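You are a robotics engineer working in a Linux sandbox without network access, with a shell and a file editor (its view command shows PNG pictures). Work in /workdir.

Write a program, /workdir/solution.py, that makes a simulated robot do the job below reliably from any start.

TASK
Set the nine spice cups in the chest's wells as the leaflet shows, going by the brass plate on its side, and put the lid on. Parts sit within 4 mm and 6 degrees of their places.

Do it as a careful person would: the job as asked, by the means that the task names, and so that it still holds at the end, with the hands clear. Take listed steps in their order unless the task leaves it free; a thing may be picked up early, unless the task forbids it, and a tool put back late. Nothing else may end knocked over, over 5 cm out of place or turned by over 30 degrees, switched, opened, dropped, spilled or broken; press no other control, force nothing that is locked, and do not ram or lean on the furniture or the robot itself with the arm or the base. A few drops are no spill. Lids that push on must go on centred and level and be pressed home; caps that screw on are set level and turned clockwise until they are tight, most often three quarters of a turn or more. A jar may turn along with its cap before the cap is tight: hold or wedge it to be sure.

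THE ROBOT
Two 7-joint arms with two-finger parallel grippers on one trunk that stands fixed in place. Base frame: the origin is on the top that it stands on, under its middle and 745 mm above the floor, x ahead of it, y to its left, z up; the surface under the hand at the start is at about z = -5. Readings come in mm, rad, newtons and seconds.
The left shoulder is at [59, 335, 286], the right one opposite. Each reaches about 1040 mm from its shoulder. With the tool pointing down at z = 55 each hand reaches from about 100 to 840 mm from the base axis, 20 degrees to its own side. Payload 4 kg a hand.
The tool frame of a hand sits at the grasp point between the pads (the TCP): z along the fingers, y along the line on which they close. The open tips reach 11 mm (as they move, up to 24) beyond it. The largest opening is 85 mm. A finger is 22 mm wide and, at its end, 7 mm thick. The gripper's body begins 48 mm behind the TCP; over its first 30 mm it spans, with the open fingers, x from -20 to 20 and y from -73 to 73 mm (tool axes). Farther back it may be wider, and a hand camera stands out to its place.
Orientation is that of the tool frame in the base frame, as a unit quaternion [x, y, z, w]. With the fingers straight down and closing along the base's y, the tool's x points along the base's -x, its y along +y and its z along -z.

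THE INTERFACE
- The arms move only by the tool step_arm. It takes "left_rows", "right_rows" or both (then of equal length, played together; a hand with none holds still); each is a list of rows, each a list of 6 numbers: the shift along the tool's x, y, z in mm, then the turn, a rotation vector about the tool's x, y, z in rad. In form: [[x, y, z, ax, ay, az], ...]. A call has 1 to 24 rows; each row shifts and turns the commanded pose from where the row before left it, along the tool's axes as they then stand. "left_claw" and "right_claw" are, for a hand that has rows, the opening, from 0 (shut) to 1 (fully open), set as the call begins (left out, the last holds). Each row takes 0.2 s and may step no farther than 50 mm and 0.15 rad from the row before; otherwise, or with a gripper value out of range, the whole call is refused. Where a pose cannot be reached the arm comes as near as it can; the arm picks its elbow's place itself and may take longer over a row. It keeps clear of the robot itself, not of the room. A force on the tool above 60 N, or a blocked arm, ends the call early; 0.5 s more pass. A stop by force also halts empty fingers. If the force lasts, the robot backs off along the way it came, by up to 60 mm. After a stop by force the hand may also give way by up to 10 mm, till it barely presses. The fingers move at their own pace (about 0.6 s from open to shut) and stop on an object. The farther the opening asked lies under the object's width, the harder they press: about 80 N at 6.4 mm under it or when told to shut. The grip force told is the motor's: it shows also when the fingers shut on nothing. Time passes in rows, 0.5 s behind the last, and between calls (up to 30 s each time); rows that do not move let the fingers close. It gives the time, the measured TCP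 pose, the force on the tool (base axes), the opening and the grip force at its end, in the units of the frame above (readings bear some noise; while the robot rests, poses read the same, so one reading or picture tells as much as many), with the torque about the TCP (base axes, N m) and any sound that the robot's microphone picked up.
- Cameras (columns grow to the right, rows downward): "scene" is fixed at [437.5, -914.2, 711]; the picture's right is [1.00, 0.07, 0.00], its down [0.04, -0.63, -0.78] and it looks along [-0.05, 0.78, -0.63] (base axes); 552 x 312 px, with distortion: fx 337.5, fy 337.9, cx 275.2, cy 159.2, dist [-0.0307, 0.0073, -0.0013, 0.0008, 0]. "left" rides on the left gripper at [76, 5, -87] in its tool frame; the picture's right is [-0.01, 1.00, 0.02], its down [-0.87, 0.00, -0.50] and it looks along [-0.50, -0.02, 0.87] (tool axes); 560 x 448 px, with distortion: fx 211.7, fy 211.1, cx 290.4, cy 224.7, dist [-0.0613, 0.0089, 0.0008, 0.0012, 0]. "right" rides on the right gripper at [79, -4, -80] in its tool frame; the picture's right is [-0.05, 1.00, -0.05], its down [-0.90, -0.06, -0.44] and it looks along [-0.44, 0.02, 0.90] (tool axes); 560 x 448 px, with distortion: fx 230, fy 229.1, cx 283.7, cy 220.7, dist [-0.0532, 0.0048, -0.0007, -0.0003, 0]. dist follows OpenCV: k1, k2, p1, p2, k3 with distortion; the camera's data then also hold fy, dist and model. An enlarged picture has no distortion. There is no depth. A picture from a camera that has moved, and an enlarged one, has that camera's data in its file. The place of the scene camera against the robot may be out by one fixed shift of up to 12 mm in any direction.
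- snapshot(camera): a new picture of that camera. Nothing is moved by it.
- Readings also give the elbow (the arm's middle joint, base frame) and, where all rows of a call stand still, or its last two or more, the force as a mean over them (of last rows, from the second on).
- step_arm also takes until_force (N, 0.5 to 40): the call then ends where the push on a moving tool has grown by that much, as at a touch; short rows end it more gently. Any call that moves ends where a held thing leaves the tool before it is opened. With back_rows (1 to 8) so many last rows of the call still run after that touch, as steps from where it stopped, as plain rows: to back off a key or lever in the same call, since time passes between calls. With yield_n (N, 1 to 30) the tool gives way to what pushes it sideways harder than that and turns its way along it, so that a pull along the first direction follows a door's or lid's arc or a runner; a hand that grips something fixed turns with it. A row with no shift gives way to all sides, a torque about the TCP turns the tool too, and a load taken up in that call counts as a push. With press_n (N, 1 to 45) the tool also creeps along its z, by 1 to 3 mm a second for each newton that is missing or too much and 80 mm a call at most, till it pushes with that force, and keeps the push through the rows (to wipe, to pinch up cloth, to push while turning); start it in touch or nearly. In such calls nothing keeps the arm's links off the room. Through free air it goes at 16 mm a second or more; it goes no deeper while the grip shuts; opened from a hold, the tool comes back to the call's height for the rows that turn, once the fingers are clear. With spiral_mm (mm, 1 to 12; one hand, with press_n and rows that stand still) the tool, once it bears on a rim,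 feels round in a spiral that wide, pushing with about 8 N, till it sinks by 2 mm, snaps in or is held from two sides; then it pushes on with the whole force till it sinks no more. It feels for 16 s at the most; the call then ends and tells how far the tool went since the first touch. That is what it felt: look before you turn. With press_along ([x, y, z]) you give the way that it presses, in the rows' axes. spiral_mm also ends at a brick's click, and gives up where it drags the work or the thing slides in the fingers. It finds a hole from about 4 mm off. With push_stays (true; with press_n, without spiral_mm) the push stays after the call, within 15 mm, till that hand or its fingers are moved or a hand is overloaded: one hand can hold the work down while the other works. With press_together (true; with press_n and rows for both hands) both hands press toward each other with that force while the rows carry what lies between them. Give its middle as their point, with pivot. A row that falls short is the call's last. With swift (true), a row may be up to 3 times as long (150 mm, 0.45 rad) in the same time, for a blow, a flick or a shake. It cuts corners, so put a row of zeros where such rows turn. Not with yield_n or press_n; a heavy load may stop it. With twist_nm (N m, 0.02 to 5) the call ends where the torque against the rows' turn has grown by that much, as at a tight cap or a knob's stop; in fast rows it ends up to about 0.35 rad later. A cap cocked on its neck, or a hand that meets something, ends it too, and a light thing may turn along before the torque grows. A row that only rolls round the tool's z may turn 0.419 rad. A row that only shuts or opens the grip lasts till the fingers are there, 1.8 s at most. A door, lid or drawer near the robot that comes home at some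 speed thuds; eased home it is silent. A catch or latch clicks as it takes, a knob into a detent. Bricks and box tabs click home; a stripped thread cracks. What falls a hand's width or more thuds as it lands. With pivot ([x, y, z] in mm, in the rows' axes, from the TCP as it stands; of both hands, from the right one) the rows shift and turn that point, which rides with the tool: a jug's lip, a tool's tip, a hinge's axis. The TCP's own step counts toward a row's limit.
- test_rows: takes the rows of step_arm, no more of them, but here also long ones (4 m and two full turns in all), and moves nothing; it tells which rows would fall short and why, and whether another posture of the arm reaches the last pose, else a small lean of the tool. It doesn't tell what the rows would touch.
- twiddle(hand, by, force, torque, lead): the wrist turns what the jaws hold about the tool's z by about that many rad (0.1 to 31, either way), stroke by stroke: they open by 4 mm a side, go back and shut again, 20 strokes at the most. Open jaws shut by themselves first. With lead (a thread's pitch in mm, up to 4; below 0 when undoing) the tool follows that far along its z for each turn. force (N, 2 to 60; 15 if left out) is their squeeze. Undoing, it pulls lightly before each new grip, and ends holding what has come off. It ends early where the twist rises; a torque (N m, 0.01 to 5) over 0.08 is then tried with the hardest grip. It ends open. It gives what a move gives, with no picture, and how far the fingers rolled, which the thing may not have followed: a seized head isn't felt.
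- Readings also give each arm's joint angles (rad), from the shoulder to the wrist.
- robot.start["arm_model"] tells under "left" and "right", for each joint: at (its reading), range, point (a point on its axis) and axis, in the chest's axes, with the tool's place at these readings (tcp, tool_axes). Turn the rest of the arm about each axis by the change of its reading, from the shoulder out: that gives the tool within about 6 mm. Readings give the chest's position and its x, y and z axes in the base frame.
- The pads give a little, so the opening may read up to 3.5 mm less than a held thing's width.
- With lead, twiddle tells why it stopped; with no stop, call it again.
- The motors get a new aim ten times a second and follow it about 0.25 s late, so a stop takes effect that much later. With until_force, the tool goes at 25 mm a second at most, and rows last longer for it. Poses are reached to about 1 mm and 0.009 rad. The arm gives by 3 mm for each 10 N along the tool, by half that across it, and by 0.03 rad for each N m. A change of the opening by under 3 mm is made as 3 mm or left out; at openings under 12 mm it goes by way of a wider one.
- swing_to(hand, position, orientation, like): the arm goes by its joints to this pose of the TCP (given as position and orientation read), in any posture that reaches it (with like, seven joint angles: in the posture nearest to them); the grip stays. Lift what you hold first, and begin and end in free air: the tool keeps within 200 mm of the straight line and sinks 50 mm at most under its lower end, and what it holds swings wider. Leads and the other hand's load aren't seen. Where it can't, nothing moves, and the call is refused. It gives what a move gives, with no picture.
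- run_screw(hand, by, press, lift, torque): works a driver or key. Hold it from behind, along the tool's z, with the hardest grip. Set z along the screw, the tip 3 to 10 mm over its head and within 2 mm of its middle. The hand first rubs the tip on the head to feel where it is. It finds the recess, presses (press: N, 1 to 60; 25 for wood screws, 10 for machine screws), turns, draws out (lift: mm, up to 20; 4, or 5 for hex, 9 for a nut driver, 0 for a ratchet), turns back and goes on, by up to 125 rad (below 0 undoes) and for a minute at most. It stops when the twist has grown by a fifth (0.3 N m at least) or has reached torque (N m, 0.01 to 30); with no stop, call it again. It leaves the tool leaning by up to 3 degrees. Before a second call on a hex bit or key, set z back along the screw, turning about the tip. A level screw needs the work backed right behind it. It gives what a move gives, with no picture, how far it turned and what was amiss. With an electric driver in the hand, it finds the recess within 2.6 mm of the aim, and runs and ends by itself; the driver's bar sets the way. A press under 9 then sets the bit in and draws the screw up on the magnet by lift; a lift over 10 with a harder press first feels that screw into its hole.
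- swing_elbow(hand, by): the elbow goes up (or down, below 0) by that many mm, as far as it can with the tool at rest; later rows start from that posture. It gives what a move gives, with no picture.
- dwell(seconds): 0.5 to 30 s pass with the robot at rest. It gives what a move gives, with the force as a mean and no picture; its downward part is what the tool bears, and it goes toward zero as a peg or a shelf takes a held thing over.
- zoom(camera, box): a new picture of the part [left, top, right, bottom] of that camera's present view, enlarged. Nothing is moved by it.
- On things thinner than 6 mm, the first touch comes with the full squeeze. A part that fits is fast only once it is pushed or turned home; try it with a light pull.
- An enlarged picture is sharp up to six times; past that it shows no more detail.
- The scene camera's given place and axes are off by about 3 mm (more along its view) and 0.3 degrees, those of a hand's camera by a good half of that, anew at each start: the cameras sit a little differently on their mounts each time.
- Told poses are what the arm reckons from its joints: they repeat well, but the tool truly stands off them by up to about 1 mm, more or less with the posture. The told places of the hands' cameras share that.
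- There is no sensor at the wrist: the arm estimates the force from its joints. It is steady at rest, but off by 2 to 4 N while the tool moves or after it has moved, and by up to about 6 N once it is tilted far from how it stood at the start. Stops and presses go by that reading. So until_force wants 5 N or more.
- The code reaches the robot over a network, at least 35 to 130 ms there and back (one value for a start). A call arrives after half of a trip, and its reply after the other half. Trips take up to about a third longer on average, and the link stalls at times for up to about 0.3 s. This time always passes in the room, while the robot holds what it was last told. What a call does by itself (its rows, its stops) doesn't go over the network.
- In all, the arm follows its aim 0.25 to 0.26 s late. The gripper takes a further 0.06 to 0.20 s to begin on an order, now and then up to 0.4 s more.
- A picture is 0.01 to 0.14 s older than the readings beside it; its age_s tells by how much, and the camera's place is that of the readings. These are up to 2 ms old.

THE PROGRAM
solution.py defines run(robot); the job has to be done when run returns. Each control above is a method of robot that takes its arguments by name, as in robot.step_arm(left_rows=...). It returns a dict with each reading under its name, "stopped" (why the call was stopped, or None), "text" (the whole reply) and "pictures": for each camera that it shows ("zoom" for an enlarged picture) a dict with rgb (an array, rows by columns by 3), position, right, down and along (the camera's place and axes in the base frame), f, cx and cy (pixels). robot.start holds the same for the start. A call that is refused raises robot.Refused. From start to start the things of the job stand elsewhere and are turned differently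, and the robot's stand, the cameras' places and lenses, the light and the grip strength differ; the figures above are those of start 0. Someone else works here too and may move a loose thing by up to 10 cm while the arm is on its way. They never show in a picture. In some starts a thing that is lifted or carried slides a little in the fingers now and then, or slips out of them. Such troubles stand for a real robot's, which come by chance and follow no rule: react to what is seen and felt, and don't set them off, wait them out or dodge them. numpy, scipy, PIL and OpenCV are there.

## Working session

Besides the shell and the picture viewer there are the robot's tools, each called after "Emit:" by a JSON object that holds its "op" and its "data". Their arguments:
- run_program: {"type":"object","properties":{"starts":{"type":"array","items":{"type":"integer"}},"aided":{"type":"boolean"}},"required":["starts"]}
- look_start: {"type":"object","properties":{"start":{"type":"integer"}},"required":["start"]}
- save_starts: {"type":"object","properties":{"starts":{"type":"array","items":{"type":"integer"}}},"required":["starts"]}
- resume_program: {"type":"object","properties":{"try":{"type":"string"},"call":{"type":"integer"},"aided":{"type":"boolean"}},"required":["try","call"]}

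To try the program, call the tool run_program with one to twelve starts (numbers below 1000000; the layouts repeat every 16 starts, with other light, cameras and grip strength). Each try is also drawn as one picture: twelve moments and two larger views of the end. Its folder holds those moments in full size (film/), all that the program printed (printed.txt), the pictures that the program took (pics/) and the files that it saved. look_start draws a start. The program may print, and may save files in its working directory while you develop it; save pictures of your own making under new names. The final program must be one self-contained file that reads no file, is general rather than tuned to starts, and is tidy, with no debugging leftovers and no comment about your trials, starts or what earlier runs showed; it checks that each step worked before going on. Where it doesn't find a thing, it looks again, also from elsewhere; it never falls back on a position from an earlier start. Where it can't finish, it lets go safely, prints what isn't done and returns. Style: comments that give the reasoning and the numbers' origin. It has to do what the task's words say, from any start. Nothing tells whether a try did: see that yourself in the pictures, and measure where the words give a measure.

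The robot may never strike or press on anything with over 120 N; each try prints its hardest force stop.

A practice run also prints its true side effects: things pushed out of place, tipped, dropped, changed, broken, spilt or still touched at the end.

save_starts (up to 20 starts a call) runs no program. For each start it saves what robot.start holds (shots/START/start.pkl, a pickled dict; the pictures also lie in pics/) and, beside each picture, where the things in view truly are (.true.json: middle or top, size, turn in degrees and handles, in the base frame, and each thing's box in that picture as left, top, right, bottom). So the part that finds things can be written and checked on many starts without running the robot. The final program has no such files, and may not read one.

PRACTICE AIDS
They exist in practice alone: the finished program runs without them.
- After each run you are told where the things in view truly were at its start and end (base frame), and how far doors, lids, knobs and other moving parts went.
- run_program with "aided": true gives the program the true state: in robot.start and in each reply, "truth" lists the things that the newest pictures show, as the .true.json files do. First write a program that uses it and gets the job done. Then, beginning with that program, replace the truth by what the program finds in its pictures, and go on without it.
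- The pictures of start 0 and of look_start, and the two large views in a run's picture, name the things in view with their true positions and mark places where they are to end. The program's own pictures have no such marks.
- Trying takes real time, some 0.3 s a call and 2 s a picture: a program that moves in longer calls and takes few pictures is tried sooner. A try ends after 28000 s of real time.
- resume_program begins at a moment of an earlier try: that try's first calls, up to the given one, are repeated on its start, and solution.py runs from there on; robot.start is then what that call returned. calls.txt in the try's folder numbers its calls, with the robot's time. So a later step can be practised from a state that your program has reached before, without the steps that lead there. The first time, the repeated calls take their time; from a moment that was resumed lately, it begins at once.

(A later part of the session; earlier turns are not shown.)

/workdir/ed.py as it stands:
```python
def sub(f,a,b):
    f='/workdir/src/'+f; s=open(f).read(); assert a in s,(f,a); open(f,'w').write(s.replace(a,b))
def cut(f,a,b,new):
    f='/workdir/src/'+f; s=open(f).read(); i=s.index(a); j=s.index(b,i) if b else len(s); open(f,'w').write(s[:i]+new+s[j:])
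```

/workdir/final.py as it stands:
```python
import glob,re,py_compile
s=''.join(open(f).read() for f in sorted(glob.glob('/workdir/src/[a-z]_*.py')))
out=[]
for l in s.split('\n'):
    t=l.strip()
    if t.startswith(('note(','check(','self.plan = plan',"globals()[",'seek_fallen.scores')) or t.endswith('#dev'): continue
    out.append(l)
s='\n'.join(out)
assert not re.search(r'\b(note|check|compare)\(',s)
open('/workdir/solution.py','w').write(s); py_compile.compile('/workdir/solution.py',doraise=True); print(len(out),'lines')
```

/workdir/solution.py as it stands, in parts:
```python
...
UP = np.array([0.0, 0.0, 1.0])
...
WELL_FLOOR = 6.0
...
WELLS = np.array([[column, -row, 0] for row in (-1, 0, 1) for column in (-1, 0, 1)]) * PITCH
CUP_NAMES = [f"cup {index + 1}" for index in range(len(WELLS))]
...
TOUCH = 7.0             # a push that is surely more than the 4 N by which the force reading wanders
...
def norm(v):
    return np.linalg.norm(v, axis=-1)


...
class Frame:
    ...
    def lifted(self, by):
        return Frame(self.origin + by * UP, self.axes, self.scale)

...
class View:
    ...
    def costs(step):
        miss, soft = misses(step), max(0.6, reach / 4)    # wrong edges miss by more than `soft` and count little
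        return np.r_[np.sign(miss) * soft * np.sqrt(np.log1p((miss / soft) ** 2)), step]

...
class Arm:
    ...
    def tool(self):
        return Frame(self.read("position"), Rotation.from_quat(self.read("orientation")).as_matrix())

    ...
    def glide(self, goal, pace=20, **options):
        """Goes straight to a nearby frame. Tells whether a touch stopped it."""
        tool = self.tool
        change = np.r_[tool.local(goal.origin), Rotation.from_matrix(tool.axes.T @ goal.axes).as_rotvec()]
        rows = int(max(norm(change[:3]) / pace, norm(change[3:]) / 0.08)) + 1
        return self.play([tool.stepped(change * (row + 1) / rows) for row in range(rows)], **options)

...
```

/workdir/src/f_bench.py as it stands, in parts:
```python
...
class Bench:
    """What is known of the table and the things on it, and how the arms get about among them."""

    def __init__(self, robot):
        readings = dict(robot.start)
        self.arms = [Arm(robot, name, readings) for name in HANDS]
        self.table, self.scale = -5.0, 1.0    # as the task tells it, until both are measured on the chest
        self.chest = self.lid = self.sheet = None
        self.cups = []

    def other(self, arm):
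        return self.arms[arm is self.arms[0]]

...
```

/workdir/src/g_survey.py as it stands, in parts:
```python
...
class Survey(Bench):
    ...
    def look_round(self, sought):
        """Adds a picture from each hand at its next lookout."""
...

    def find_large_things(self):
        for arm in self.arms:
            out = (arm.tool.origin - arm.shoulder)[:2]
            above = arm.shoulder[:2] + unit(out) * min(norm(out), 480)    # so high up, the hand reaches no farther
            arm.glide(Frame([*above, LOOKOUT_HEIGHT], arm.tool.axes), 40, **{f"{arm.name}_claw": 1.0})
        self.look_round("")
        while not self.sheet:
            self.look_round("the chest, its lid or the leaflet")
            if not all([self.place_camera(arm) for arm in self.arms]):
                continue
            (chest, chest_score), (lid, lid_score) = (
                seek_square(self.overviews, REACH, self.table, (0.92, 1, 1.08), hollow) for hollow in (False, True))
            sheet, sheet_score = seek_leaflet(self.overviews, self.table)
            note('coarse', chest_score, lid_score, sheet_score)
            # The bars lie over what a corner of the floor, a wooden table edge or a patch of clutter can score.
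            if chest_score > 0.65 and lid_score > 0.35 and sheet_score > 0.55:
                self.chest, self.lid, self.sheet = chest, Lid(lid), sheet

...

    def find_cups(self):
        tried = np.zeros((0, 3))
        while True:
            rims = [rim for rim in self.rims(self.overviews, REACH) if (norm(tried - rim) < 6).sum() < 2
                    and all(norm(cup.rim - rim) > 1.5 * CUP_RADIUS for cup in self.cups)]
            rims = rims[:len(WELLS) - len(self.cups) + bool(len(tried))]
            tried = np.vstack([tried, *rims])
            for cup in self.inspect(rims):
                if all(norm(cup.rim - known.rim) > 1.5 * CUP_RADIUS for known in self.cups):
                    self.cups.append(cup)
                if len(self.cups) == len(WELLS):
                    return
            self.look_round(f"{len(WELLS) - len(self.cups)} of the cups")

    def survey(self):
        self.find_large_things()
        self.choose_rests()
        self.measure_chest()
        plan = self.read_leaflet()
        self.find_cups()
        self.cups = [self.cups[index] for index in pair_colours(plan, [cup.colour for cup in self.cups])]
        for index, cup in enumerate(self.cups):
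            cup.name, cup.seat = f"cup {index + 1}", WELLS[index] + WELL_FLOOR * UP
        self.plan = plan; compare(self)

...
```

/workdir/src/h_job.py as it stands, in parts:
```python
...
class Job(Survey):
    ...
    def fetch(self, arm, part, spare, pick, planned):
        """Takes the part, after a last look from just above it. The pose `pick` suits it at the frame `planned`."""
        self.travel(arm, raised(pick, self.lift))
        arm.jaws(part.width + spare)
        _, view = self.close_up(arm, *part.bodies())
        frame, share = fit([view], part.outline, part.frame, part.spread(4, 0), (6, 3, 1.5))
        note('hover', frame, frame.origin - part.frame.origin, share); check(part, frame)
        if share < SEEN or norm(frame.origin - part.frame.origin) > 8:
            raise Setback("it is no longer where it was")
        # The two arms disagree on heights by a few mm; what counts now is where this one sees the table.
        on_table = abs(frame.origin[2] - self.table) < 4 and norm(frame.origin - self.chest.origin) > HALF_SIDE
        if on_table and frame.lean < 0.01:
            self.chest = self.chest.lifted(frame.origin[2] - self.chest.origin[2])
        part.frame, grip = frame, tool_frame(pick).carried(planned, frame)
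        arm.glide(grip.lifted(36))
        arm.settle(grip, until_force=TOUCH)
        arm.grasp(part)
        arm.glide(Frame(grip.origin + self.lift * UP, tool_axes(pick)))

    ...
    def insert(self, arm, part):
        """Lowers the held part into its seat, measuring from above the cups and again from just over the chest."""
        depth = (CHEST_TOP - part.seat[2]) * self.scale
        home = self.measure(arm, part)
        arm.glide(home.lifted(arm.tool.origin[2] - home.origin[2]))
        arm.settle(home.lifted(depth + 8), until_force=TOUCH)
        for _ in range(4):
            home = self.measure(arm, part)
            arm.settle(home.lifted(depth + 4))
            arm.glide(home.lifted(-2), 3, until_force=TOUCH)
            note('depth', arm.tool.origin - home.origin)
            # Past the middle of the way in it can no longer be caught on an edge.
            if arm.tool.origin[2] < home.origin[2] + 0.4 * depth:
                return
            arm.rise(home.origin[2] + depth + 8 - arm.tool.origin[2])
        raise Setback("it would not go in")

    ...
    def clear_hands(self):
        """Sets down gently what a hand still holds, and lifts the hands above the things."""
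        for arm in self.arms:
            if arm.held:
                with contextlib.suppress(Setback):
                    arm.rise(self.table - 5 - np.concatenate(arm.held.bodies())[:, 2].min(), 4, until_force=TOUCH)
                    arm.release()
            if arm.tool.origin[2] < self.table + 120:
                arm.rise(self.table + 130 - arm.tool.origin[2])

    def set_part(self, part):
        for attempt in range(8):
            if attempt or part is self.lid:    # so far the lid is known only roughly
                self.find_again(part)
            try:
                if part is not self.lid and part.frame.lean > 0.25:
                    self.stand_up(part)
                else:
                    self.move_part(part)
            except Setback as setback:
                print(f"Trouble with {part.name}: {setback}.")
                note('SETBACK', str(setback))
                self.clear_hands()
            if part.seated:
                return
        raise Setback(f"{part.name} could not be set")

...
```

```bash
cd /workdir && python3 - <<'E'
from ed import *
sub('f_bench.py','''    """What is known of the table and the things on it, and how the arms get about among them."""''',
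'''    """What is known of the table and the things on it, and how the arms get about among them.

    Poses are chosen by costs. What is unsafe costs infinitely much; the weights only rank the rest.
    """''')
sub('h_job.py','''        arm.glide(grip.lifted(36))
''','''        arm.glide(grip.lifted(36))    # the fingertips are still 10 mm and more over it; from here on they feel
''')
sub('h_job.py','''            if arm.tool.origin[2] < self.table + 120:
''','''            if arm.tool.origin[2] < self.table + 120:    # the knob of the closed chest, a fingertip and some room
''')
sub('h_job.py','''    def set_part(self, part):
''','''    def set_part(self, part):
        """A fall can take three attempts to mend (lay it down, stand it up, set it), so eight allow for two falls."""
''')
sub('h_job.py','''            arm.glide(home.lifted(-2), 3, until_force=TOUCH)
''','''            arm.glide(home.lifted(-2), 3, until_force=TOUCH)    # the arm gives, so 2 mm press it home with 7 N
''')
sub('g_survey.py','''        for index, cup in enumerate(self.cups):
            cup.name, cup.seat = f"cup {index + 1}", WELLS[index] + WELL_FLOOR * UP''','''        for cup, name, well in zip(self.cups, CUP_NAMES, WELLS):
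            cup.name, cup.seat = name, well + WELL_FLOOR * UP''')
sub('g_survey.py','''        self.look_round("")
        while not self.sheet:
            self.look_round("the chest, its lid or the leaflet")''','''        sought = "the chest, its lid or the leaflet"
        self.look_round(sought)
        while not self.sheet:
            self.look_round(sought)''')
sub('g_survey.py','''    def find_large_things(self):
''','''    def find_large_things(self):
        """Raises the hands and finds chest, lid and leaflet roughly, from as many lookouts as it takes."""
''')
sub('g_survey.py','''    def find_cups(self):
''','''    def find_cups(self):
        """Inspects the clearest rings, each twice at the most, and adds lookouts until all the cups are found."""
''')
E
python3 final.py; awk 'length>120{print FNR": "$0}' solution.py; grep -n -i -E "start|trial|\brun\b|open\(" solution.py
```

```text
1552 lines
689:        model = robot.start["arm_model"][name]
690:        joints = np.vstack([model["point"], model["tcp"]]) + robot.start["chest position"]
693:        self.eye = self.tool.local(robot.start["pictures"][name]["position"])
787:        """Steps the tool through the frames. Each call starts from the measured place, so errors don't add up."""
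950:        readings = dict(robot.start)
1007:        start = arm.pose
1008:        ends = np.array([start, goal])
1016:        if faults(np.linspace(start, goal, 30)) == 0:
1020:        vias = start + detours[:, 3:] * (goal - start)
1087:        # The last joints start near one of their stops; the first lookout is on that same side.
1541:def run(robot):
```

Emit:
{"op": "run_program", "data": {"starts": [1013,1019,1021,1022,1009,1010,1011,1012]}}

```text
start 1013: the program ran to its end; ended at 378 s after 307 calls; force stops 0; side effects: none; picture: runs/023_start1013/film.png
truly, at the start (base frame, mm): wooden spice chest middle [367.0, -60.0, 11.0], turned -102.0 degrees; yellow turmeric cup middle [400.0, 273.0, 18.0], turned -53.0 degrees; red chilli powder cup middle [409.0, 408.0, 18.0], turned -126.0 degrees; black mustard seed cup middle [557.0, 266.0, 18.0], turned 55.0 degrees; brown cumin cup middle [495.0, 158.0, 18.0], turned -101.0 degrees; white urad dal cup middle [385.0, 178.0, 18.0], turned -87.0 degrees; green cardamom cup middle [231.0, 354.0, 18.0], turned -128.0 degrees; orange masoor dal cup middle [534.0, 378.0, 18.0], turned 49.0 degrees; pink rock salt cup middle [281.0, 237.0, 18.0], turned -92.0 degrees; purple dried kokum cup middle [162.0, 130.0, 18.0], turned 119.0 degrees; spice chest lid middle [283.0, -380.0, 26.0], turned -77.0 degrees; leaflet middle [601.0, -142.0, 140.0], turned -94.0 degrees
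truly, at the end (base frame, mm): wooden spice chest middle [367.0, -60.0, 11.0], turned -102.0 degrees; yellow turmeric cup middle [368.0, -61.0, 23.0], turned -53.0 degrees; red chilli powder cup middle [426.0, -72.0, 23.0], turned -96.0 degrees; black mustard seed cup middle [380.0, -1.0, 23.0], turned 55.0 degrees; brown cumin cup middle [309.0, -49.0, 23.0], turned -71.0 degrees; white urad dal cup middle [438.0, -14.0, 23.0], turned -94.0 degrees; green cardamom cup middle [355.0, -118.0, 23.0], turned -61.0 degrees; orange masoor dal cup middle [414.0, -131.0, 23.0], turned 11.0 degrees; pink rock salt cup middle [323.0, 10.0, 23.0], turned -92.0 degrees; purple dried kokum cup middle [297.0, -107.0, 23.0], turned 119.0 degrees; spice chest lid middle [369.0, -61.0, 45.0], turned -102.0 degrees
Trouble with cup 4: something was in the way.
The nine cups are in their wells and the lid is on.

start 1019: the program ran to its end; ended at 329 s after 284 calls; force stops 0; side effects: none; picture: runs/023_start1019/film.png
truly, at the start (base frame, mm): wooden spice chest middle [339.0, 172.0, 10.0], turned 65.0 degrees; yellow turmeric cup middle [710.0, 523.0, 16.0], turned 170.0 degrees; red chilli powder cup middle [545.0, 516.0, 16.0], turned -76.0 degrees; black mustard seed cup middle [276.0, 561.0, 16.0], turned -155.0 degrees; brown cumin cup middle [441.0, 487.0, 16.0], turned 48.0 degrees; white urad dal cup middle [418.0, 375.0, 16.0], turned 47.0 degrees; green cardamom cup middle [419.0, 611.0, 16.0], turned 3.0 degrees; orange masoor dal cup middle [300.0, 389.0, 16.0], turned -147.0 degrees; pink rock salt cup middle [510.0, 344.0, 16.0], turned -91.0 degrees; purple dried kokum cup middle [338.0, 534.0, 16.0], turned -137.0 degrees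; spice chest lid middle [246.0, -133.0, 24.0], turned 50.0 degrees; leaflet middle [570.0, 43.0, 139.0], turned -105.0 degrees
truly, at the end (base frame, mm): wooden spice chest middle [339.0, 172.0, 10.0], turned 66.0 degrees; yellow turmeric cup middle [339.0, 172.0, 22.0], turned 72.0 degrees; red chilli powder cup middle [285.0, 196.0, 22.0], turned -78.0 degrees; black mustard seed cup middle [314.0, 118.0, 22.0], turned -156.0 degrees; brown cumin cup middle [393.0, 148.0, 22.0], turned 78.0 degrees; white urad dal cup middle [261.0, 142.0, 22.0], turned 40.0 degrees; green cardamom cup middle [364.0, 227.0, 22.0], turned 3.0 degrees; orange masoor dal cup middle [309.0, 251.0, 22.0], turned -115.0 degrees; pink rock salt cup middle [368.0, 93.0, 22.0], turned -98.0 degrees; purple dried kokum cup middle [417.0, 200.0, 22.0], turned -138.0 degrees; spice chest lid middle [340.0, 172.0, 43.0], turned -24.0 degrees; leaflet middle [570.0, 43.0, 139.0], turned -105.0 degrees
The nine cups are in their wells and the lid is on.

start 1021: the program ran to its end; ended at 349 s after 288 calls; force stops 0; side effects: none; picture: runs/023_start1021/film.png
truly, at the start (base frame, mm): wooden spice chest middle [421.0, -18.0, 10.0], turned 92.0 degrees; yellow turmeric cup middle [233.0, 367.0, 18.0], turned 13.0 degrees; red chilli powder cup middle [257.0, 272.0, 18.0], turned -99.0 degrees; black mustard seed cup middle [415.0, 164.0, 18.0], turned -60.0 degrees; brown cumin cup middle [481.0, 233.0, 18.0], turned 136.0 degrees; white urad dal cup middle [156.0, 123.0, 18.0], turned 93.0 degrees; green cardamom cup middle [593.0, 274.0, 18.0], turned 81.0 degrees; orange masoor dal cup middle [376.0, 318.0, 18.0], turned -86.0 degrees; pink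 rock salt cup middle [342.0, 224.0, 18.0], turned 172.0 degrees; purple dried kokum cup middle [509.0, 150.0, 18.0], turned -98.0 degrees; spice chest lid middle [263.0, -312.0, 27.0], turned -89.0 degrees; leaflet middle [701.0, 12.0, 118.0], turned -105.0 degrees
truly, at the end (base frame, mm): wooden spice chest middle [421.0, -18.0, 10.0], turned 92.0 degrees; yellow turmeric cup middle [421.0, -17.0, 24.0], turned 12.0 degrees; red chilli powder cup middle [351.0, -19.0, 24.0], turned -69.0 degrees; black mustard seed cup middle [423.0, -87.0, 24.0], turned -7.0 degrees; brown cumin cup middle [490.0, -17.0, 24.0], turned 113.0 degrees; white urad dal cup middle [353.0, -88.0, 24.0], turned 92.0 degrees; green cardamom cup middle [419.0, 51.0, 24.0], turned 72.0 degrees; orange masoor dal cup middle [350.0, 49.0, 24.0], turned -86.0 degrees; pink rock salt cup middle [491.0, -86.0, 24.0], turned 164.0 degrees; purple dried kokum cup middle [488.0, 53.0, 24.0], turned -128.0 degrees; spice chest lid middle [422.0, -19.0, 49.0], turned -88.0 degrees
The nine cups are in their wells and the lid is on.

start 1022: the program ran to its end; ended at 366 s after 293 calls; force stops 0; side effects: none; picture: runs/023_start1022/film.png
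truly, at the start (base frame, mm): wooden spice chest middle [434.0, -193.0, 15.0], turned 2.0 degrees; yellow turmeric cup middle [125.0, 15.0, 22.0], turned -141.0 degrees; red chilli powder cup middle [240.0, 145.0, 22.0], turned -55.0 degrees; black mustard seed cup middle [107.0, -147.0, 22.0], turned 83.0 degrees; brown cumin cup middle [345.0, 208.0, 22.0], turned -114.0 degrees; white urad dal cup middle [268.0, 54.0, 22.0], turned 22.0 degrees; green cardamom cup middle [72.0, 181.0, 22.0], turned -85.0 degrees; orange masoor dal cup middle [430.0, 27.0, 22.0], turned 92.0 degrees; pink rock salt cup middle [400.0, 150.0, 22.0], turned -76.0 degrees; purple dried kokum cup middle [327.0, -16.0, 22.0], turned 134.0 degrees; spice chest lid middle [421.0, -505.0, 31.0], turned -84.0 degrees; leaflet middle [690.0, -153.0, 140.0], turned -80.0 degrees
truly, at the end (base frame, mm): wooden spice chest middle [434.0, -193.0, 15.0], turned 2.0 degrees; yellow turmeric cup middle [434.0, -191.0, 29.0], turned -134.0 degrees; red chilli powder cup middle [431.0, -122.0, 29.0], turned -55.0 degrees; black mustard seed cup middle [364.0, -194.0, 29.0], turned 76.0 degrees; brown cumin cup middle [436.0, -263.0, 29.0], turned -114.0 degrees; white urad dal cup middle [361.0, -126.0, 29.0], turned 22.0 degrees; green cardamom cup middle [503.0, -189.0, 29.0], turned -70.0 degrees; orange masoor dal cup middle [500.0, -119.0, 29.0], turned 92.0 degrees; pink rock salt cup middle [367.0, -265.0, 29.0], turned -76.0 degrees; purple dried kokum cup middle [506.0, -258.0, 29.0], turned 134.0 degrees; spice chest lid middle [434.0, -192.0, 54.0], turned -88.0 degrees
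The nine cups are in their wells and the lid is on.

start 1009: the program ran to its end; ended at 396 s after 300 calls; force stops 0; side effects: none; picture: runs/023_start1009/film.png
truly, at the start (base frame, mm): wooden spice chest middle [274.0, 234.0, 14.0], turned -75.0 degrees; yellow turmeric cup middle [89.0, 445.0, 21.0], turned -94.0 degrees; red chilli powder cup middle [380.0, 501.0, 21.0], turned 136.0 degrees; black mustard seed cup middle [333.0, 719.0, 21.0], turned -76.0 degrees; brown cumin cup middle [473.0, 609.0, 21.0], turned -128.0 degrees; white urad dal cup middle [226.0, 457.0, 21.0], turned -97.0 degrees; green cardamom cup middle [458.0, 518.0, 21.0], turned -86.0 degrees; orange masoor dal cup middle [452.0, 421.0, 21.0], turned -157.0 degrees; pink rock salt cup middle [330.0, 440.0, 21.0], turned -172.0 degrees; purple dried kokum cup middle [141.0, 629.0, 21.0], turned -128.0 degrees; spice chest lid middle [215.0, -106.0, 30.0], turned -54.0 degrees; leaflet middle [588.0, 226.0, 133.0], turned -96.0 degrees
truly, at the end (base frame, mm): wooden spice chest middle [275.0, 234.0, 14.0], turned -75.0 degrees; yellow turmeric cup middle [275.0, 234.0, 28.0], turned -56.0 degrees; red chilli powder cup middle [344.0, 253.0, 28.0], turned -180.0 degrees; black mustard seed cup middle [259.0, 302.0, 28.0], turned -68.0 degrees; brown cumin cup middle [210.0, 215.0, 28.0], turned -62.0 degrees; white urad dal cup middle [324.0, 320.0, 28.0], turned -97.0 degrees; green cardamom cup middle [295.0, 166.0, 28.0], turned -101.0 degrees; orange masoor dal cup middle [362.0, 186.0, 28.0], turned -180.0 degrees; pink rock salt cup middle [192.0, 283.0, 28.0], turned 121.0 degrees; purple dried kokum cup middle [228.0, 149.0, 28.0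], turned -158.0 degrees; spice chest lid middle [277.0, 234.0, 53.0], turned -75.0 degrees; leaflet middle [588.0, 226.0, 133.0], turned -96.0 degrees
The nine cups are in their wells and the lid is on.

start 1010: the program ran to its end; ended at 388 s after 293 calls; force stops 0; side effects: none; picture: runs/023_start1010/film.png
truly, at the start (base frame, mm): wooden spice chest middle [355.0, -289.0, 9.0], turned -110.0 degrees; yellow turmeric cup middle [457.0, 88.0, 16.0], turned -25.0 degrees; red chilli powder cup middle [363.0, -65.0, 16.0], turned 13.0 degrees; black mustard seed cup middle [359.0, 53.0, 16.0], turned -98.0 degrees; brown cumin cup middle [246.0, 29.0, 16.0], turned 2.0 degrees; white urad dal cup middle [344.0, 255.0, 16.0], turned 151.0 degrees; green cardamom cup middle [432.0, -92.0, 16.0], turned 161.0 degrees; orange masoor dal cup middle [181.0, 114.0, 16.0], turned -112.0 degrees; pink rock salt cup middle [107.0, -103.0, 16.0], turned -6.0 degrees; purple dried kokum cup middle [259.0, -102.0, 16.0], turned -75.0 degrees; spice chest lid middle [197.0, -581.0, 25.0], turned 79.0 degrees; leaflet middle [641.0, -223.0, 134.0], turned -80.0 degrees
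truly, at the end (base frame, mm): wooden spice chest middle [356.0, -289.0, 9.0], turned -110.0 degrees; yellow turmeric cup middle [357.0, -290.0, 23.0], turned -23.0 degrees; red chilli powder cup middle [419.0, -313.0, 23.0], turned 65.0 degrees; black mustard seed cup middle [379.0, -226.0, 23.0], turned -112.0 degrees; brown cumin cup middle [295.0, -266.0, 23.0], turned -3.0 degrees; white urad dal cup middle [442.0, -251.0, 23.0], turned 151.0 degrees; green cardamom cup middle [334.0, -352.0, 23.0], turned 161.0 degrees; orange masoor dal cup middle [397.0, -376.0, 23.0], turned -97.0 degrees; pink rock salt cup middle [318.0, -203.0, 23.0], turned 47.0 degrees; purple dried kokum cup middle [271.0, -329.0, 23.0], turned -75.0 degrees; spice chest lid middle [357.0, -290.0, 47.0], turned 70.0 degrees
The nine cups are in their wells and the lid is on.

start 1011: the program ran to its end; ended at 328 s after 275 calls; force stops 0; side effects: none; picture: runs/023_start1011/film.png
truly, at the start (base frame, mm): wooden spice chest middle [312.0, 153.0, 11.0], turned -7.0 degrees; yellow turmeric cup middle [436.0, 538.0, 17.0], turned 56.0 degrees; red chilli powder cup middle [389.0, 435.0, 17.0], turned -7.0 degrees; black mustard seed cup middle [614.0, 534.0, 17.0], turned -98.0 degrees; brown cumin cup middle [530.0, 326.0, 17.0], turned -134.0 degrees; white urad dal cup middle [481.0, 399.0, 17.0], turned -61.0 degrees; green cardamom cup middle [460.0, 322.0, 17.0], turned 10.0 degrees; orange masoor dal cup middle [353.0, 331.0, 17.0], turned 64.0 degrees; pink rock salt cup middle [268.0, 518.0, 17.0], turned -76.0 degrees; purple dried kokum cup middle [243.0, 386.0, 17.0], turned -1.0 degrees; spice chest lid middle [197.0, -121.0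, 26.0], turned 43.0 degrees; leaflet middle [653.0, 88.0, 138.0], turned -101.0 degrees
truly, at the end (base frame, mm): wooden spice chest middle [312.0, 154.0, 11.0], turned -7.0 degrees; yellow turmeric cup middle [313.0, 156.0, 23.0], turned 57.0 degrees; red chilli powder cup middle [320.0, 218.0, 23.0], turned -14.0 degrees; black mustard seed cup middle [250.0, 163.0, 23.0], turned -60.0 degrees; brown cumin cup middle [306.0, 92.0, 23.0], turned -127.0 degrees; white urad dal cup middle [258.0, 224.0, 23.0], turned -54.0 degrees; green cardamom cup middle [374.0, 148.0, 23.0], turned 17.0 degrees; orange masoor dal cup middle [383.0, 210.0, 23.0], turned 64.0 degrees; pink rock salt cup middle [243.0, 99.0, 23.0], turned 179.0 degrees; purple dried kokum cup middle [367.0, 86.0, 23.0], turned -46.0 degrees; spice chest lid middle [313.0, 154.0, 46.0], turned 83.0 degrees; leaflet middle [653.0, 88.0, 138.0], turned -101.0 degrees
The nine cups are in their wells and the lid is on.

start 1012: the program ran to its end; ended at 414 s after 332 calls; force stops 0; side effects: none; picture: runs/023_start1012/film.png
truly, at the start (base frame, mm): wooden spice chest middle [431.0, -120.0, 6.0], turned 95.0 degrees; yellow turmeric cup middle [357.0, 234.0, 13.0], turned -80.0 degrees; red chilli powder cup middle [163.0, 256.0, 13.0], turned 130.0 degrees; black mustard seed cup middle [344.0, 121.0, 13.0], turned 36.0 degrees; brown cumin cup middle [118.0, 72.0, 13.0], turned -122.0 degrees; white urad dal cup middle [587.0, 235.0, 13.0], turned -66.0 degrees; green cardamom cup middle [239.0, 158.0, 13.0], turned -56.0 degrees; orange masoor dal cup middle [239.0, -3.0, 13.0], turned -137.0 degrees; pink rock salt cup middle [492.0, 85.0, 13.0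], turned -4.0 degrees; purple dried kokum cup middle [477.0, 204.0, 13.0], turned -72.0 degrees; spice chest lid middle [325.0, -394.0, 22.0], turned 2.0 degrees; leaflet middle [684.0, -92.0, 120.0], turned -78.0 degrees
truly, at the end (base frame, mm): wooden spice chest middle [431.0, -121.0, 6.0], turned 95.0 degrees; yellow turmeric cup middle [430.0, -121.0, 19.0], turned -13.0 degrees; red chilli powder cup middle [364.0, -128.0, 19.0], turned 116.0 degrees; black mustard seed cup middle [437.0, -190.0, 19.0], turned 37.0 degrees; brown cumin cup middle [498.0, -115.0, 19.0], turned -122.0 degrees; white urad dal cup middle [370.0, -196.0, 19.0], turned -65.0 degrees; green cardamom cup middle [423.0, -54.0, 19.0], turned -26.0 degrees; orange masoor dal cup middle [357.0, -61.0, 19.0], turned -144.0 degrees; pink rock salt cup middle [504.0, -183.0, 19.0], turned -37.0 degrees; purple dried kokum cup middle [493.0, -48.0, 19.0], turned -76.0 degrees; spice chest lid middle [431.0, -122.0, 44.0], turned 6.0 degrees
Trouble with cup 5: it slipped out of the fingers.
Trouble with cup 5: it slipped out of the fingers.
Trouble with cup 7: it slipped out of the fingers.
The nine cups are in their wells and the lid is on.
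```

```bash
cd /workdir && cat > ends.py <<'E'
"""rows: start scale | chest x y z yaw | cups in the reply's order (x y), common z | lid x y z yaw"""
import sys,numpy as np
K=[4,1,3,7,0,5,2,6,8]
for l in sys.stdin:
    s,ch,cu,lid=[np.array(p.split(),float) for p in l.split('|')]
    P=np.zeros((9,2)); P[K]=cu[:18].reshape(9,2); a=np.radians(ch[3]); R=np.array([[np.cos(a),-np.sin(a)],[np.sin(a),np.cos(a)]])
    W=np.array([[(k%3-1)*64,(1-k//3)*64] for k in range(9)])@R.T; sc=((P-P.mean(0))*W).sum()/(W*W).sum(); c=ch[:2]+R@[0,.5]
    print(int(s[0]),'scale %.3f worst cup %.1f dz %.1f | lid %.1f dz %.1f turn %.0f'%(sc,np.linalg.norm(P-c-sc*W,axis=1).max(),cu[18]-ch[2]-13*sc,np.linalg.norm(lid[:2]-c),lid[2]-ch[2]-36.5*sc,(lid[3]-ch[3]+45)%90-45))
E
python3 ends.py <<'E'
1013|367 -60 11 -102|368 -61 426 -72 380 -1 309 -49 438 -14 355 -118 414 -131 323 10 297 -107 23|369 -61 45 -102
1019|339 172 10 66|339 172 285 196 314 118 393 148 261 142 364 227 309 251 368 93 417 200 22|340 172 43 -24
1021|421 -18 10 92|421 -17 351 -19 423 -87 490 -17 353 -88 419 51 350 49 491 -86 488 53 24|422 -19 49 -88
1022|434 -193 15 2|434 -191 431 -122 364 -194 436 -263 361 -126 503 -189 500 -119 367 -265 506 -258 29|434 -192 54 -88
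1009|275 234 14 -75|275 234 344 253 259 302 210 215 324 320 295 166 362 186 192 283 228 149 28|277 234 53 -75
1010|356 -289 9 -110|357 -290 419 -313 379 -226 295 -266 442 -251 334 -352 397 -376 318 -203 271 -329 23|357 -290 47 70
1011|312 154 11 -7|313 156 320 218 250 163 306 92 258 224 374 148 383 210 243 99 367 86 23|313 154 46 83
1012|431 -121 6 95|430 -121 364 -128 437 -190 498 -115 370 -196 423 -54 357 -61 504 -183 493 -48 19|431 -122 44 6
E
cp solution.py tmp/final_v1.py; awk 'NR>=118&&NR<=165{printf "%s:%s:%s ",$1,$2,substr($4,1,4)}' runs/023_start1013/calls.txt; echo; ls runs/023_start1013/pics | grep png | sed -n 50,80p | tr '\n' ' '
```

```text
1013 scale 0.931 worst cup 1.5 dz -0.1 | lid 1.8 dz 0.0 turn 0
1019 scale 0.927 worst cup 2.3 dz -0.1 | lid 1.5 dz -0.8 turn 0
1021 scale 1.080 worst cup 1.7 dz -0.0 | lid 1.8 dz -0.4 turn 0
1022 scale 1.090 worst cup 1.9 dz -0.2 | lid 0.5 dz -0.8 turn 0
1009 scale 1.086 worst cup 2.0 dz -0.1 | lid 1.5 dz -0.6 turn 0
1010 scale 1.043 worst cup 1.7 dz 0.4 | lid 1.0 dz -0.1 turn 0
1011 scale 0.981 worst cup 1.8 dz -0.7 | lid 1.1 dz -0.8 turn 0
1012 scale 1.059 worst cup 1.9 dz -0.8 | lid 1.1 dz -0.7 turn 1
118:157.8:step 119:157.8:snap 120:157.9:zoom 121:159.0:step 122:160.9:step 123:162.3:step 124:163.6:step 125:163.6:snap 126:164.9:step 127:164.9:snap 128:165.0:zoom 129:165.3:zoom 130:168.4:step 131:169.7:swin 132:170.5:step 133:170.6:snap 134:170.6:zoom 135:171.7:step 136:173.7:step 137:175.2:step 138:176.6:step 139:179.8:step 140:179.8:snap 141:179.9:zoom 142:181.0:step 143:182.7:step 144:183.5:step 145:184.2:step 146:184.3:snap 147:184.4:zoom 148:185.5:step 149:186.3:step 150:187.1:step 151:189.4:step 152:191.2:step 153:192.0:step 154:192.1:snap 155:192.2:zoom 156:193.4:step 157:195.6:step 158:196.6:step 159:196.7:snap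 160:196.8:zoom 161:197.8:step 162:199.8:step 163:201.4:step 164:203.0:step 165:206.4:step 
129_zoom.png 135_left.png 136_zoom.png 141_left.png 142_zoom.png 147_left.png 149_left.png 150_zoom.png 151_zoom.png 156_left.png 157_zoom.png 164_left.png 165_zoom.png 170_left.png 171_zoom.png 179_left.png 180_zoom.png 184_left.png 185_zoom.png 192_left.png 193_zoom.png 196_left.png 197_zoom.png 204_left.png 205_zoom.png 213_right.png 214_zoom.png 222_right.png 223_zoom.png 226_right.png 227_zoom.png 
```

```bash
cd /workdir && python3 - <<'E'
import cv2,numpy as np
d='runs/023_start1013/pics/'
cv2.imwrite('tmp/a.png',np.hstack([cv2.resize(cv2.imread(d+f+'.png'),(400,320),interpolation=cv2.INTER_AREA) for f in ('141_left','142_zoom','147_left','156_left')]))
E
```

```text
(no output)
```

View /workdir/tmp/a.png

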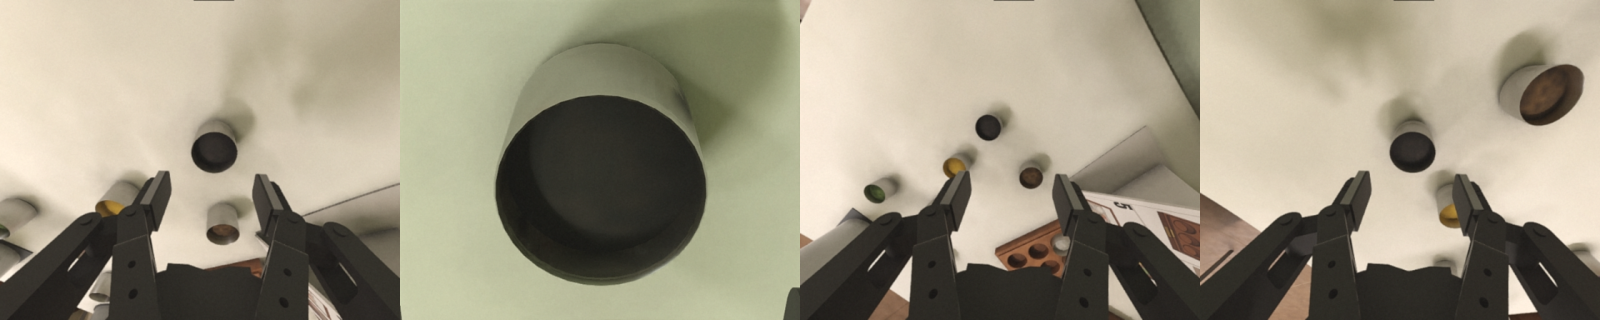

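Emit:
{"op": "run_program", "data": {"starts": [1008,1014,1015,1016,1017,1018,1020,1023]}}

```text
start 1008: the program ran to its end; ended at 418 s after 307 calls; force stops 0; side effects: none; picture: runs/024_start1008/film.png
truly, at the start (base frame, mm): wooden spice chest middle [338.0, -205.0, 9.0], turned 64.0 degrees; yellow turmeric cup middle [265.0, 11.0, 16.0], turned -171.0 degrees; red chilli powder cup middle [337.0, 327.0, 16.0], turned 91.0 degrees; black mustard seed cup middle [91.0, 51.0, 16.0], turned -125.0 degrees; brown cumin cup middle [21.0, 162.0, 16.0], turned -131.0 degrees; white urad dal cup middle [272.0, 91.0, 16.0], turned 146.0 degrees; green cardamom cup middle [168.0, 163.0, 16.0], turned 150.0 degrees; orange masoor dal cup middle [371.0, 59.0, 16.0], turned 33.0 degrees; pink rock salt cup middle [397.0, 179.0, 16.0], turned -69.0 degrees; purple dried kokum cup middle [181.0, -43.0, 16.0], turned -113.0 degrees; spice chest lid middle [510.0, -435.0, 24.0], turned -161.0 degrees; leaflet middle [650.0, -5.0, 131.0], turned -56.0 degrees
truly, at the end (base frame, mm): wooden spice chest middle [338.0, -206.0, 9.0], turned 64.0 degrees; yellow turmeric cup middle [338.0, -206.0, 21.0], turned -142.0 degrees; red chilli powder cup middle [281.0, -179.0, 21.0], turned 90.0 degrees; black mustard seed cup middle [311.0, -263.0, 21.0], turned -132.0 degrees; brown cumin cup middle [394.0, -232.0, 21.0], turned -28.0 degrees; white urad dal cup middle [254.0, -235.0, 21.0], turned 147.0 degrees; green cardamom cup middle [365.0, -149.0, 21.0], turned 150.0 degrees; orange masoor dal cup middle [308.0, -123.0, 21.0], turned 34.0 degrees; pink rock salt cup middle [367.0, -289.0, 21.0], turned -24.0 degrees; purple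 dried kokum cup middle [421.0, -177.0, 21.0], turned -84.0 degrees; spice chest lid middle [338.0, -206.0, 44.0], turned 154.0 degrees
The nine cups are in their wells and the lid is on.

start 1014: the program ran to its end; ended at 409 s after 311 calls; force stops 0; side effects: none; picture: runs/024_start1014/film.png
truly, at the start (base frame, mm): wooden spice chest middle [424.0, -52.0, 4.0], turned -173.0 degrees; yellow turmeric cup middle [353.0, 162.0, 12.0], turned 69.0 degrees; red chilli powder cup middle [418.0, 232.0, 12.0], turned 81.0 degrees; black mustard seed cup middle [248.0, 176.0, 12.0], turned -69.0 degrees; brown cumin cup middle [338.0, 232.0, 12.0], turned -30.0 degrees; white urad dal cup middle [102.0, 192.0, 12.0], turned -18.0 degrees; green cardamom cup middle [342.0, 367.0, 12.0], turned -61.0 degrees; orange masoor dal cup middle [245.0, 298.0, 12.0], turned -12.0 degrees; pink rock salt cup middle [228.0, -41.0, 12.0], turned -76.0 degrees; purple dried kokum cup middle [510.0, 260.0, 12.0], turned -175.0 degrees; spice chest lid middle [391.0, -363.0, 20.0], turned 76.0 degrees; leaflet middle [678.0, -34.0, 123.0], turned -77.0 degrees
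truly, at the end (base frame, mm): wooden spice chest middle [425.0, -52.0, 4.0], turned -173.0 degrees; yellow turmeric cup middle [425.0, -54.0, 18.0], turned 108.0 degrees; red chilli powder cup middle [433.0, -119.0, 18.0], turned 81.0 degrees; black mustard seed cup middle [490.0, -46.0, 18.0], turned -104.0 degrees; brown cumin cup middle [417.0, 12.0, 18.0], turned 23.0 degrees; white urad dal cup middle [499.0, -110.0, 18.0], turned -18.0 degrees; green cardamom cup middle [361.0, -61.0, 18.0], turned -61.0 degrees; orange masoor dal cup middle [368.0, -126.0, 18.0], turned -72.0 degrees; pink rock salt cup middle [481.0, 20.0, 18.0], turned -46.0 degrees; purple dried kokum cup middle [353.0, 4.0, 18.0], turned 140.0 degrees; spice chest lid middle [426.0, -53.0, 42.0], turned 97.0 degrees
Trouble with cup 8: the fingers did not close on it.
The nine cups are in their wells and the lid is on.

start 1015: the program ran to its end; ended at 337 s after 292 calls; force stops 0; side effects: none; picture: runs/024_start1015/film.png
truly, at the start (base frame, mm): wooden spice chest middle [403.0, -72.0, 5.0], turned 169.0 degrees; yellow turmeric cup middle [575.0, 210.0, 12.0], turned 90.0 degrees; red chilli powder cup middle [543.0, 330.0, 12.0], turned -103.0 degrees; black mustard seed cup middle [499.0, 147.0, 12.0], turned 155.0 degrees; brown cumin cup middle [373.0, 237.0, 12.0], turned 17.0 degrees; white urad dal cup middle [362.0, 344.0, 12.0], turned -35.0 degrees; green cardamom cup middle [258.0, 206.0, 12.0], turned -98.0 degrees; orange masoor dal cup middle [202.0, 91.0, 12.0], turned -105.0 degrees; pink rock salt cup middle [327.0, 119.0, 12.0], turned -160.0 degrees; purple dried kokum cup middle [168.0, 208.0, 12.0], turned -89.0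 degrees; spice chest lid middle [349.0, -359.0, 21.0], turned 10.0 degrees; leaflet middle [645.0, -152.0, 115.0], turned -89.0 degrees
truly, at the end (base frame, mm): wooden spice chest middle [404.0, -73.0, 5.0], turned 169.0 degrees; yellow turmeric cup middle [404.0, -75.0, 19.0], turned 120.0 degrees; red chilli powder cup middle [391.0, -140.0, 19.0], turned -103.0 degrees; black mustard seed cup middle [469.0, -88.0, 19.0], turned 155.0 degrees; brown cumin cup middle [417.0, -10.0, 19.0], turned 9.0 degrees; white urad dal cup middle [456.0, -152.0, 19.0], turned -35.0 degrees; green cardamom cup middle [339.0, -62.0, 19.0], turned -113.0 degrees; orange masoor dal cup middle [326.0, -127.0, 19.0], turned -97.0 degrees; pink rock salt cup middle [482.0, -23.0, 19.0], turned -161.0 degrees; purple dried kokum cup middle [353.0, 4.0, 19.0], turned -90.0 degrees; spice chest lid middle [404.0, -75.0, 43.0], turned -11.0 degrees
The nine cups are in their wells and the lid is on.

start 1016: the program ran to its end; ended at 382 s after 297 calls; force stops 0; side effects: none; picture: runs/024_start1016/film.png
truly, at the start (base frame, mm): wooden spice chest middle [297.0, -256.0, 7.0], turned -2.0 degrees; yellow turmeric cup middle [341.0, 3.0, 14.0], turned -74.0 degrees; red chilli powder cup middle [280.0, -70.0, 14.0], turned -113.0 degrees; black mustard seed cup middle [149.0, -42.0, 14.0], turned -155.0 degrees; brown cumin cup middle [69.0, 156.0, 14.0], turned -70.0 degrees; white urad dal cup middle [568.0, 34.0, 14.0], turned 50.0 degrees; green cardamom cup middle [236.0, 41.0, 14.0], turned -157.0 degrees; orange masoor dal cup middle [449.0, 10.0, 14.0], turned 168.0 degrees; pink rock salt cup middle [357.0, 95.0, 14.0], turned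 11.0 degrees; purple dried kokum cup middle [424.0, -63.0, 14.0], turned -104.0 degrees; spice chest lid middle [282.0, -569.0, 22.0], turned -100.0 degrees; leaflet middle [605.0, -252.0, 128.0], turned -95.0 degrees
truly, at the end (base frame, mm): wooden spice chest middle [297.0, -256.0, 7.0], turned -2.0 degrees; yellow turmeric cup middle [296.0, -256.0, 20.0], turned -80.0 degrees; red chilli powder cup middle [299.0, -192.0, 20.0], turned -121.0 degrees; black mustard seed cup middle [234.0, -254.0, 20.0], turned -118.0 degrees; brown cumin cup middle [296.0, -319.0, 20.0], turned -40.0 degrees; white urad dal cup middle [235.0, -190.0, 20.0], turned 50.0 degrees; green cardamom cup middle [361.0, -259.0, 20.0], turned -157.0 degrees; orange masoor dal cup middle [363.0, -195.0, 20.0], turned 138.0 degrees; pink rock salt cup middle [231.0, -318.0, 20.0], turned 42.0 degrees; purple dried kokum cup middle [358.0, -323.0, 20.0], turned -104.0 degrees; spice chest lid middle [297.0, -257.0, 43.0], turned -92.0 degrees
The nine cups are in their wells and the lid is on.

start 1017: the program ran to its end; ended at 404 s after 317 calls; force stops 0; side effects: none; picture: runs/024_start1017/film.png
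truly, at the start (base frame, mm): wooden spice chest middle [381.0, 194.0, 7.0], turned 69.0 degrees; yellow turmeric cup middle [437.0, 384.0, 14.0], turned -83.0 degrees; red chilli powder cup middle [515.0, 343.0, 14.0], turned -82.0 degrees; black mustard seed cup middle [449.0, 610.0, 14.0], turned 8.0 degrees; brown cumin cup middle [422.0, 496.0, 14.0], turned 165.0 degrees; white urad dal cup middle [342.0, 438.0, 14.0], turned 98.0 degrees; green cardamom cup middle [191.0, 600.0, 14.0], turned 77.0 degrees; orange masoor dal cup middle [201.0, 246.0, 14.0], turned -90.0 degrees; pink rock salt cup middle [281.0, 564.0, 14.0], turned 14.0 degrees; purple dried kokum cup middle [234.0, 396.0, 14.0], turned 135.0 degrees; spice chest lid middle [280.0, -89.0, 23.0], turned -73.0 degrees; leaflet middle [669.0, 224.0, 116.0], turned -101.0 degrees
truly, at the end (base frame, mm): wooden spice chest middle [382.0, 196.0, 7.0], turned 69.0 degrees; yellow turmeric cup middle [382.0, 197.0, 20.0], turned -60.0 degrees; red chilli powder cup middle [322.0, 220.0, 20.0], turned -112.0 degrees; black mustard seed cup middle [359.0, 137.0, 20.0], turned -11.0 degrees; brown cumin cup middle [441.0, 173.0, 20.0], turned -166.0 degrees; white urad dal cup middle [298.0, 159.0, 20.0], turned 45.0 degrees; green cardamom cup middle [405.0, 256.0, 20.0], turned 159.0 degrees; orange masoor dal cup middle [345.0, 279.0, 20.0], turned -90.0 degrees; pink rock salt cup middle [418.0, 114.0, 20.0], turned 14.0 degrees; purple dried kokum cup middle [465.0, 233.0, 20.0], turned 90.0 degrees; spice chest lid middle [382.0, 196.0, 43.0], turned -111.0 degrees
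Trouble with cup 4: the fingers did not close on it.
The nine cups are in their wells and the lid is on.

start 1018: the program ran to its end; ended at 377 s after 298 calls; force stops 0; side effects: none; picture: runs/024_start1018/film.png
truly, at the start (base frame, mm): wooden spice chest middle [360.0, -91.0, 14.0], turned -89.0 degrees; yellow turmeric cup middle [570.0, 168.0, 21.0], turned 131.0 degrees; red chilli powder cup middle [273.0, 206.0, 21.0], turned 172.0 degrees; black mustard seed cup middle [447.0, 80.0, 21.0], turned -149.0 degrees; brown cumin cup middle [120.0, 66.0, 21.0], turned 18.0 degrees; white urad dal cup middle [308.0, 71.0, 21.0], turned -156.0 degrees; green cardamom cup middle [322.0, 299.0, 21.0], turned -113.0 degrees; orange masoor dal cup middle [414.0, 332.0, 21.0], turned 54.0 degrees; pink rock salt cup middle [57.0, 201.0, 21.0], turned -20.0 degrees; purple dried kokum cup middle [416.0, 215.0, 21.0], turned -70.0 degrees; spice chest lid middle [340.0, -399.0, 29.0], turned 143.0 degrees; leaflet middle [646.0, -150.0, 136.0], turned -88.0 degrees
truly, at the end (base frame, mm): wooden spice chest middle [360.0, -91.0, 14.0], turned -89.0 degrees; yellow turmeric cup middle [360.0, -92.0, 27.0], turned 124.0 degrees; red chilli powder cup middle [425.0, -91.0, 27.0], turned 142.0 degrees; black mustard seed cup middle [360.0, -26.0, 27.0], turned -106.0 degrees; brown cumin cup middle [297.0, -92.0, 27.0], turned -26.0 degrees; white urad dal cup middle [424.0, -27.0, 27.0], turned -156.0 degrees; green cardamom cup middle [362.0, -157.0, 27.0], turned -113.0 degrees; orange masoor dal cup middle [427.0, -155.0, 27.0], turned 54.0 degrees; pink rock salt cup middle [296.0, -27.0, 27.0], turned 18.0 degrees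; purple dried kokum cup middle [298.0, -158.0, 27.0], turned -70.0 degrees; spice chest lid middle [361.0, -92.0, 50.0], turned -179.0 degrees
The nine cups are in their wells and the lid is on.

start 1020: the program ran to its end; ended at 341 s after 276 calls; force stops 0; side effects: none; picture: runs/024_start1020/film.png
truly, at the start (base frame, mm): wooden spice chest middle [371.0, -117.0, 7.0], turned -96.0 degrees; yellow turmeric cup middle [635.0, 56.0, 15.0], turned 63.0 degrees; red chilli powder cup middle [207.0, 82.0, 15.0], turned -48.0 degrees; black mustard seed cup middle [346.0, 109.0, 15.0], turned 23.0 degrees; brown cumin cup middle [307.0, 370.0, 15.0], turned 63.0 degrees; white urad dal cup middle [433.0, 91.0, 15.0], turned 152.0 degrees; green cardamom cup middle [390.0, 214.0, 15.0], turned 75.0 degrees; orange masoor dal cup middle [310.0, 177.0, 15.0], turned -82.0 degrees; pink rock salt cup middle [314.0, 256.0, 15.0], turned -75.0 degrees; purple dried kokum cup middle [520.0, 43.0, 15.0], turned -80.0 degrees; spice chest lid middle [371.0, -422.0, 23.0], turned -8.0 degrees; leaflet middle [668.0, -244.0, 123.0], turned -98.0 degrees
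truly, at the end (base frame, mm): wooden spice chest middle [373.0, -118.0, 7.0], turned -95.0 degrees; yellow turmeric cup middle [373.0, -118.0, 21.0], turned 19.0 degrees; red chilli powder cup middle [440.0, -124.0, 21.0], turned -17.0 degrees; black mustard seed cup middle [380.0, -51.0, 21.0], turned 16.0 degrees; brown cumin cup middle [308.0, -112.0, 21.0], turned 62.0 degrees; white urad dal cup middle [446.0, -58.0, 21.0], turned 153.0 degrees; green cardamom cup middle [369.0, -185.0, 21.0], turned 68.0 degrees; orange masoor dal cup middle [435.0, -190.0, 21.0], turned -81.0 degrees; pink rock salt cup middle [315.0, -46.0, 21.0], turned -75.0 degrees; purple dried kokum cup middle [302.0, -179.0, 21.0], turned -73.0 degrees; spice chest lid middle [374.0, -119.0, 45.0], turned -5.0 degrees
The nine cups are in their wells and the lid is on.

start 1023: the program ran to its end; ended at 336 s after 284 calls; force stops 0; side effects: none; picture: runs/024_start1023/film.png
truly, at the start (base frame, mm): wooden spice chest middle [290.0, -246.0, 6.0], turned 67.0 degrees; yellow turmeric cup middle [363.0, 7.0, 13.0], turned -139.0 degrees; black mustard seed cup middle [565.0, 107.0, 13.0], turned -83.0 degrees; brown cumin cup middle [189.0, 127.0, 13.0], turned -117.0 degrees; white urad dal cup middle [263.0, 142.0, 13.0], turned -45.0 degrees; green cardamom cup middle [189.0, -54.0, 13.0], turned -41.0 degrees; orange masoor dal cup middle [382.0, 135.0, 13.0], turned 51.0 degrees; pink rock salt cup middle [370.0, 249.0, 13.0], turned -14.0 degrees; purple dried kokum cup middle [280.0, 4.0, 13.0], turned -48.0 degrees; spice chest lid middle [236.0, -514.0, 21.0], turned -91.0 degrees; leaflet middle [646.0, -161.0, 127.0], turned -87.0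 degrees
truly, at the end (base frame, mm): wooden spice chest middle [292.0, -250.0, 6.0], turned 68.0 degrees; yellow turmeric cup middle [292.0, -250.0, 18.0], turned -177.0 degrees; red chilli powder cup middle [235.0, -227.0, 18.0], turned 59.0 degrees; black mustard seed cup middle [268.0, -306.0, 18.0], turned -26.0 degrees; brown cumin cup middle [348.0, -273.0, 18.0], turned -113.0 degrees; white urad dal cup middle [213.0, -282.0, 18.0], turned -43.0 degrees; green cardamom cup middle [315.0, -194.0, 18.0], turned -41.0 degrees; orange masoor dal cup middle [259.0, -171.0, 18.0], turned 51.0 degrees; pink rock salt cup middle [326.0, -329.0, 18.0], turned 16.0 degrees; purple dried kokum cup middle [372.0, -216.0, 18.0], turned -49.0 degrees; spice chest lid middle [292.0, -250.0, 41.0], turned -112.0 degrees
The nine cups are in their wells and the lid is on.
```

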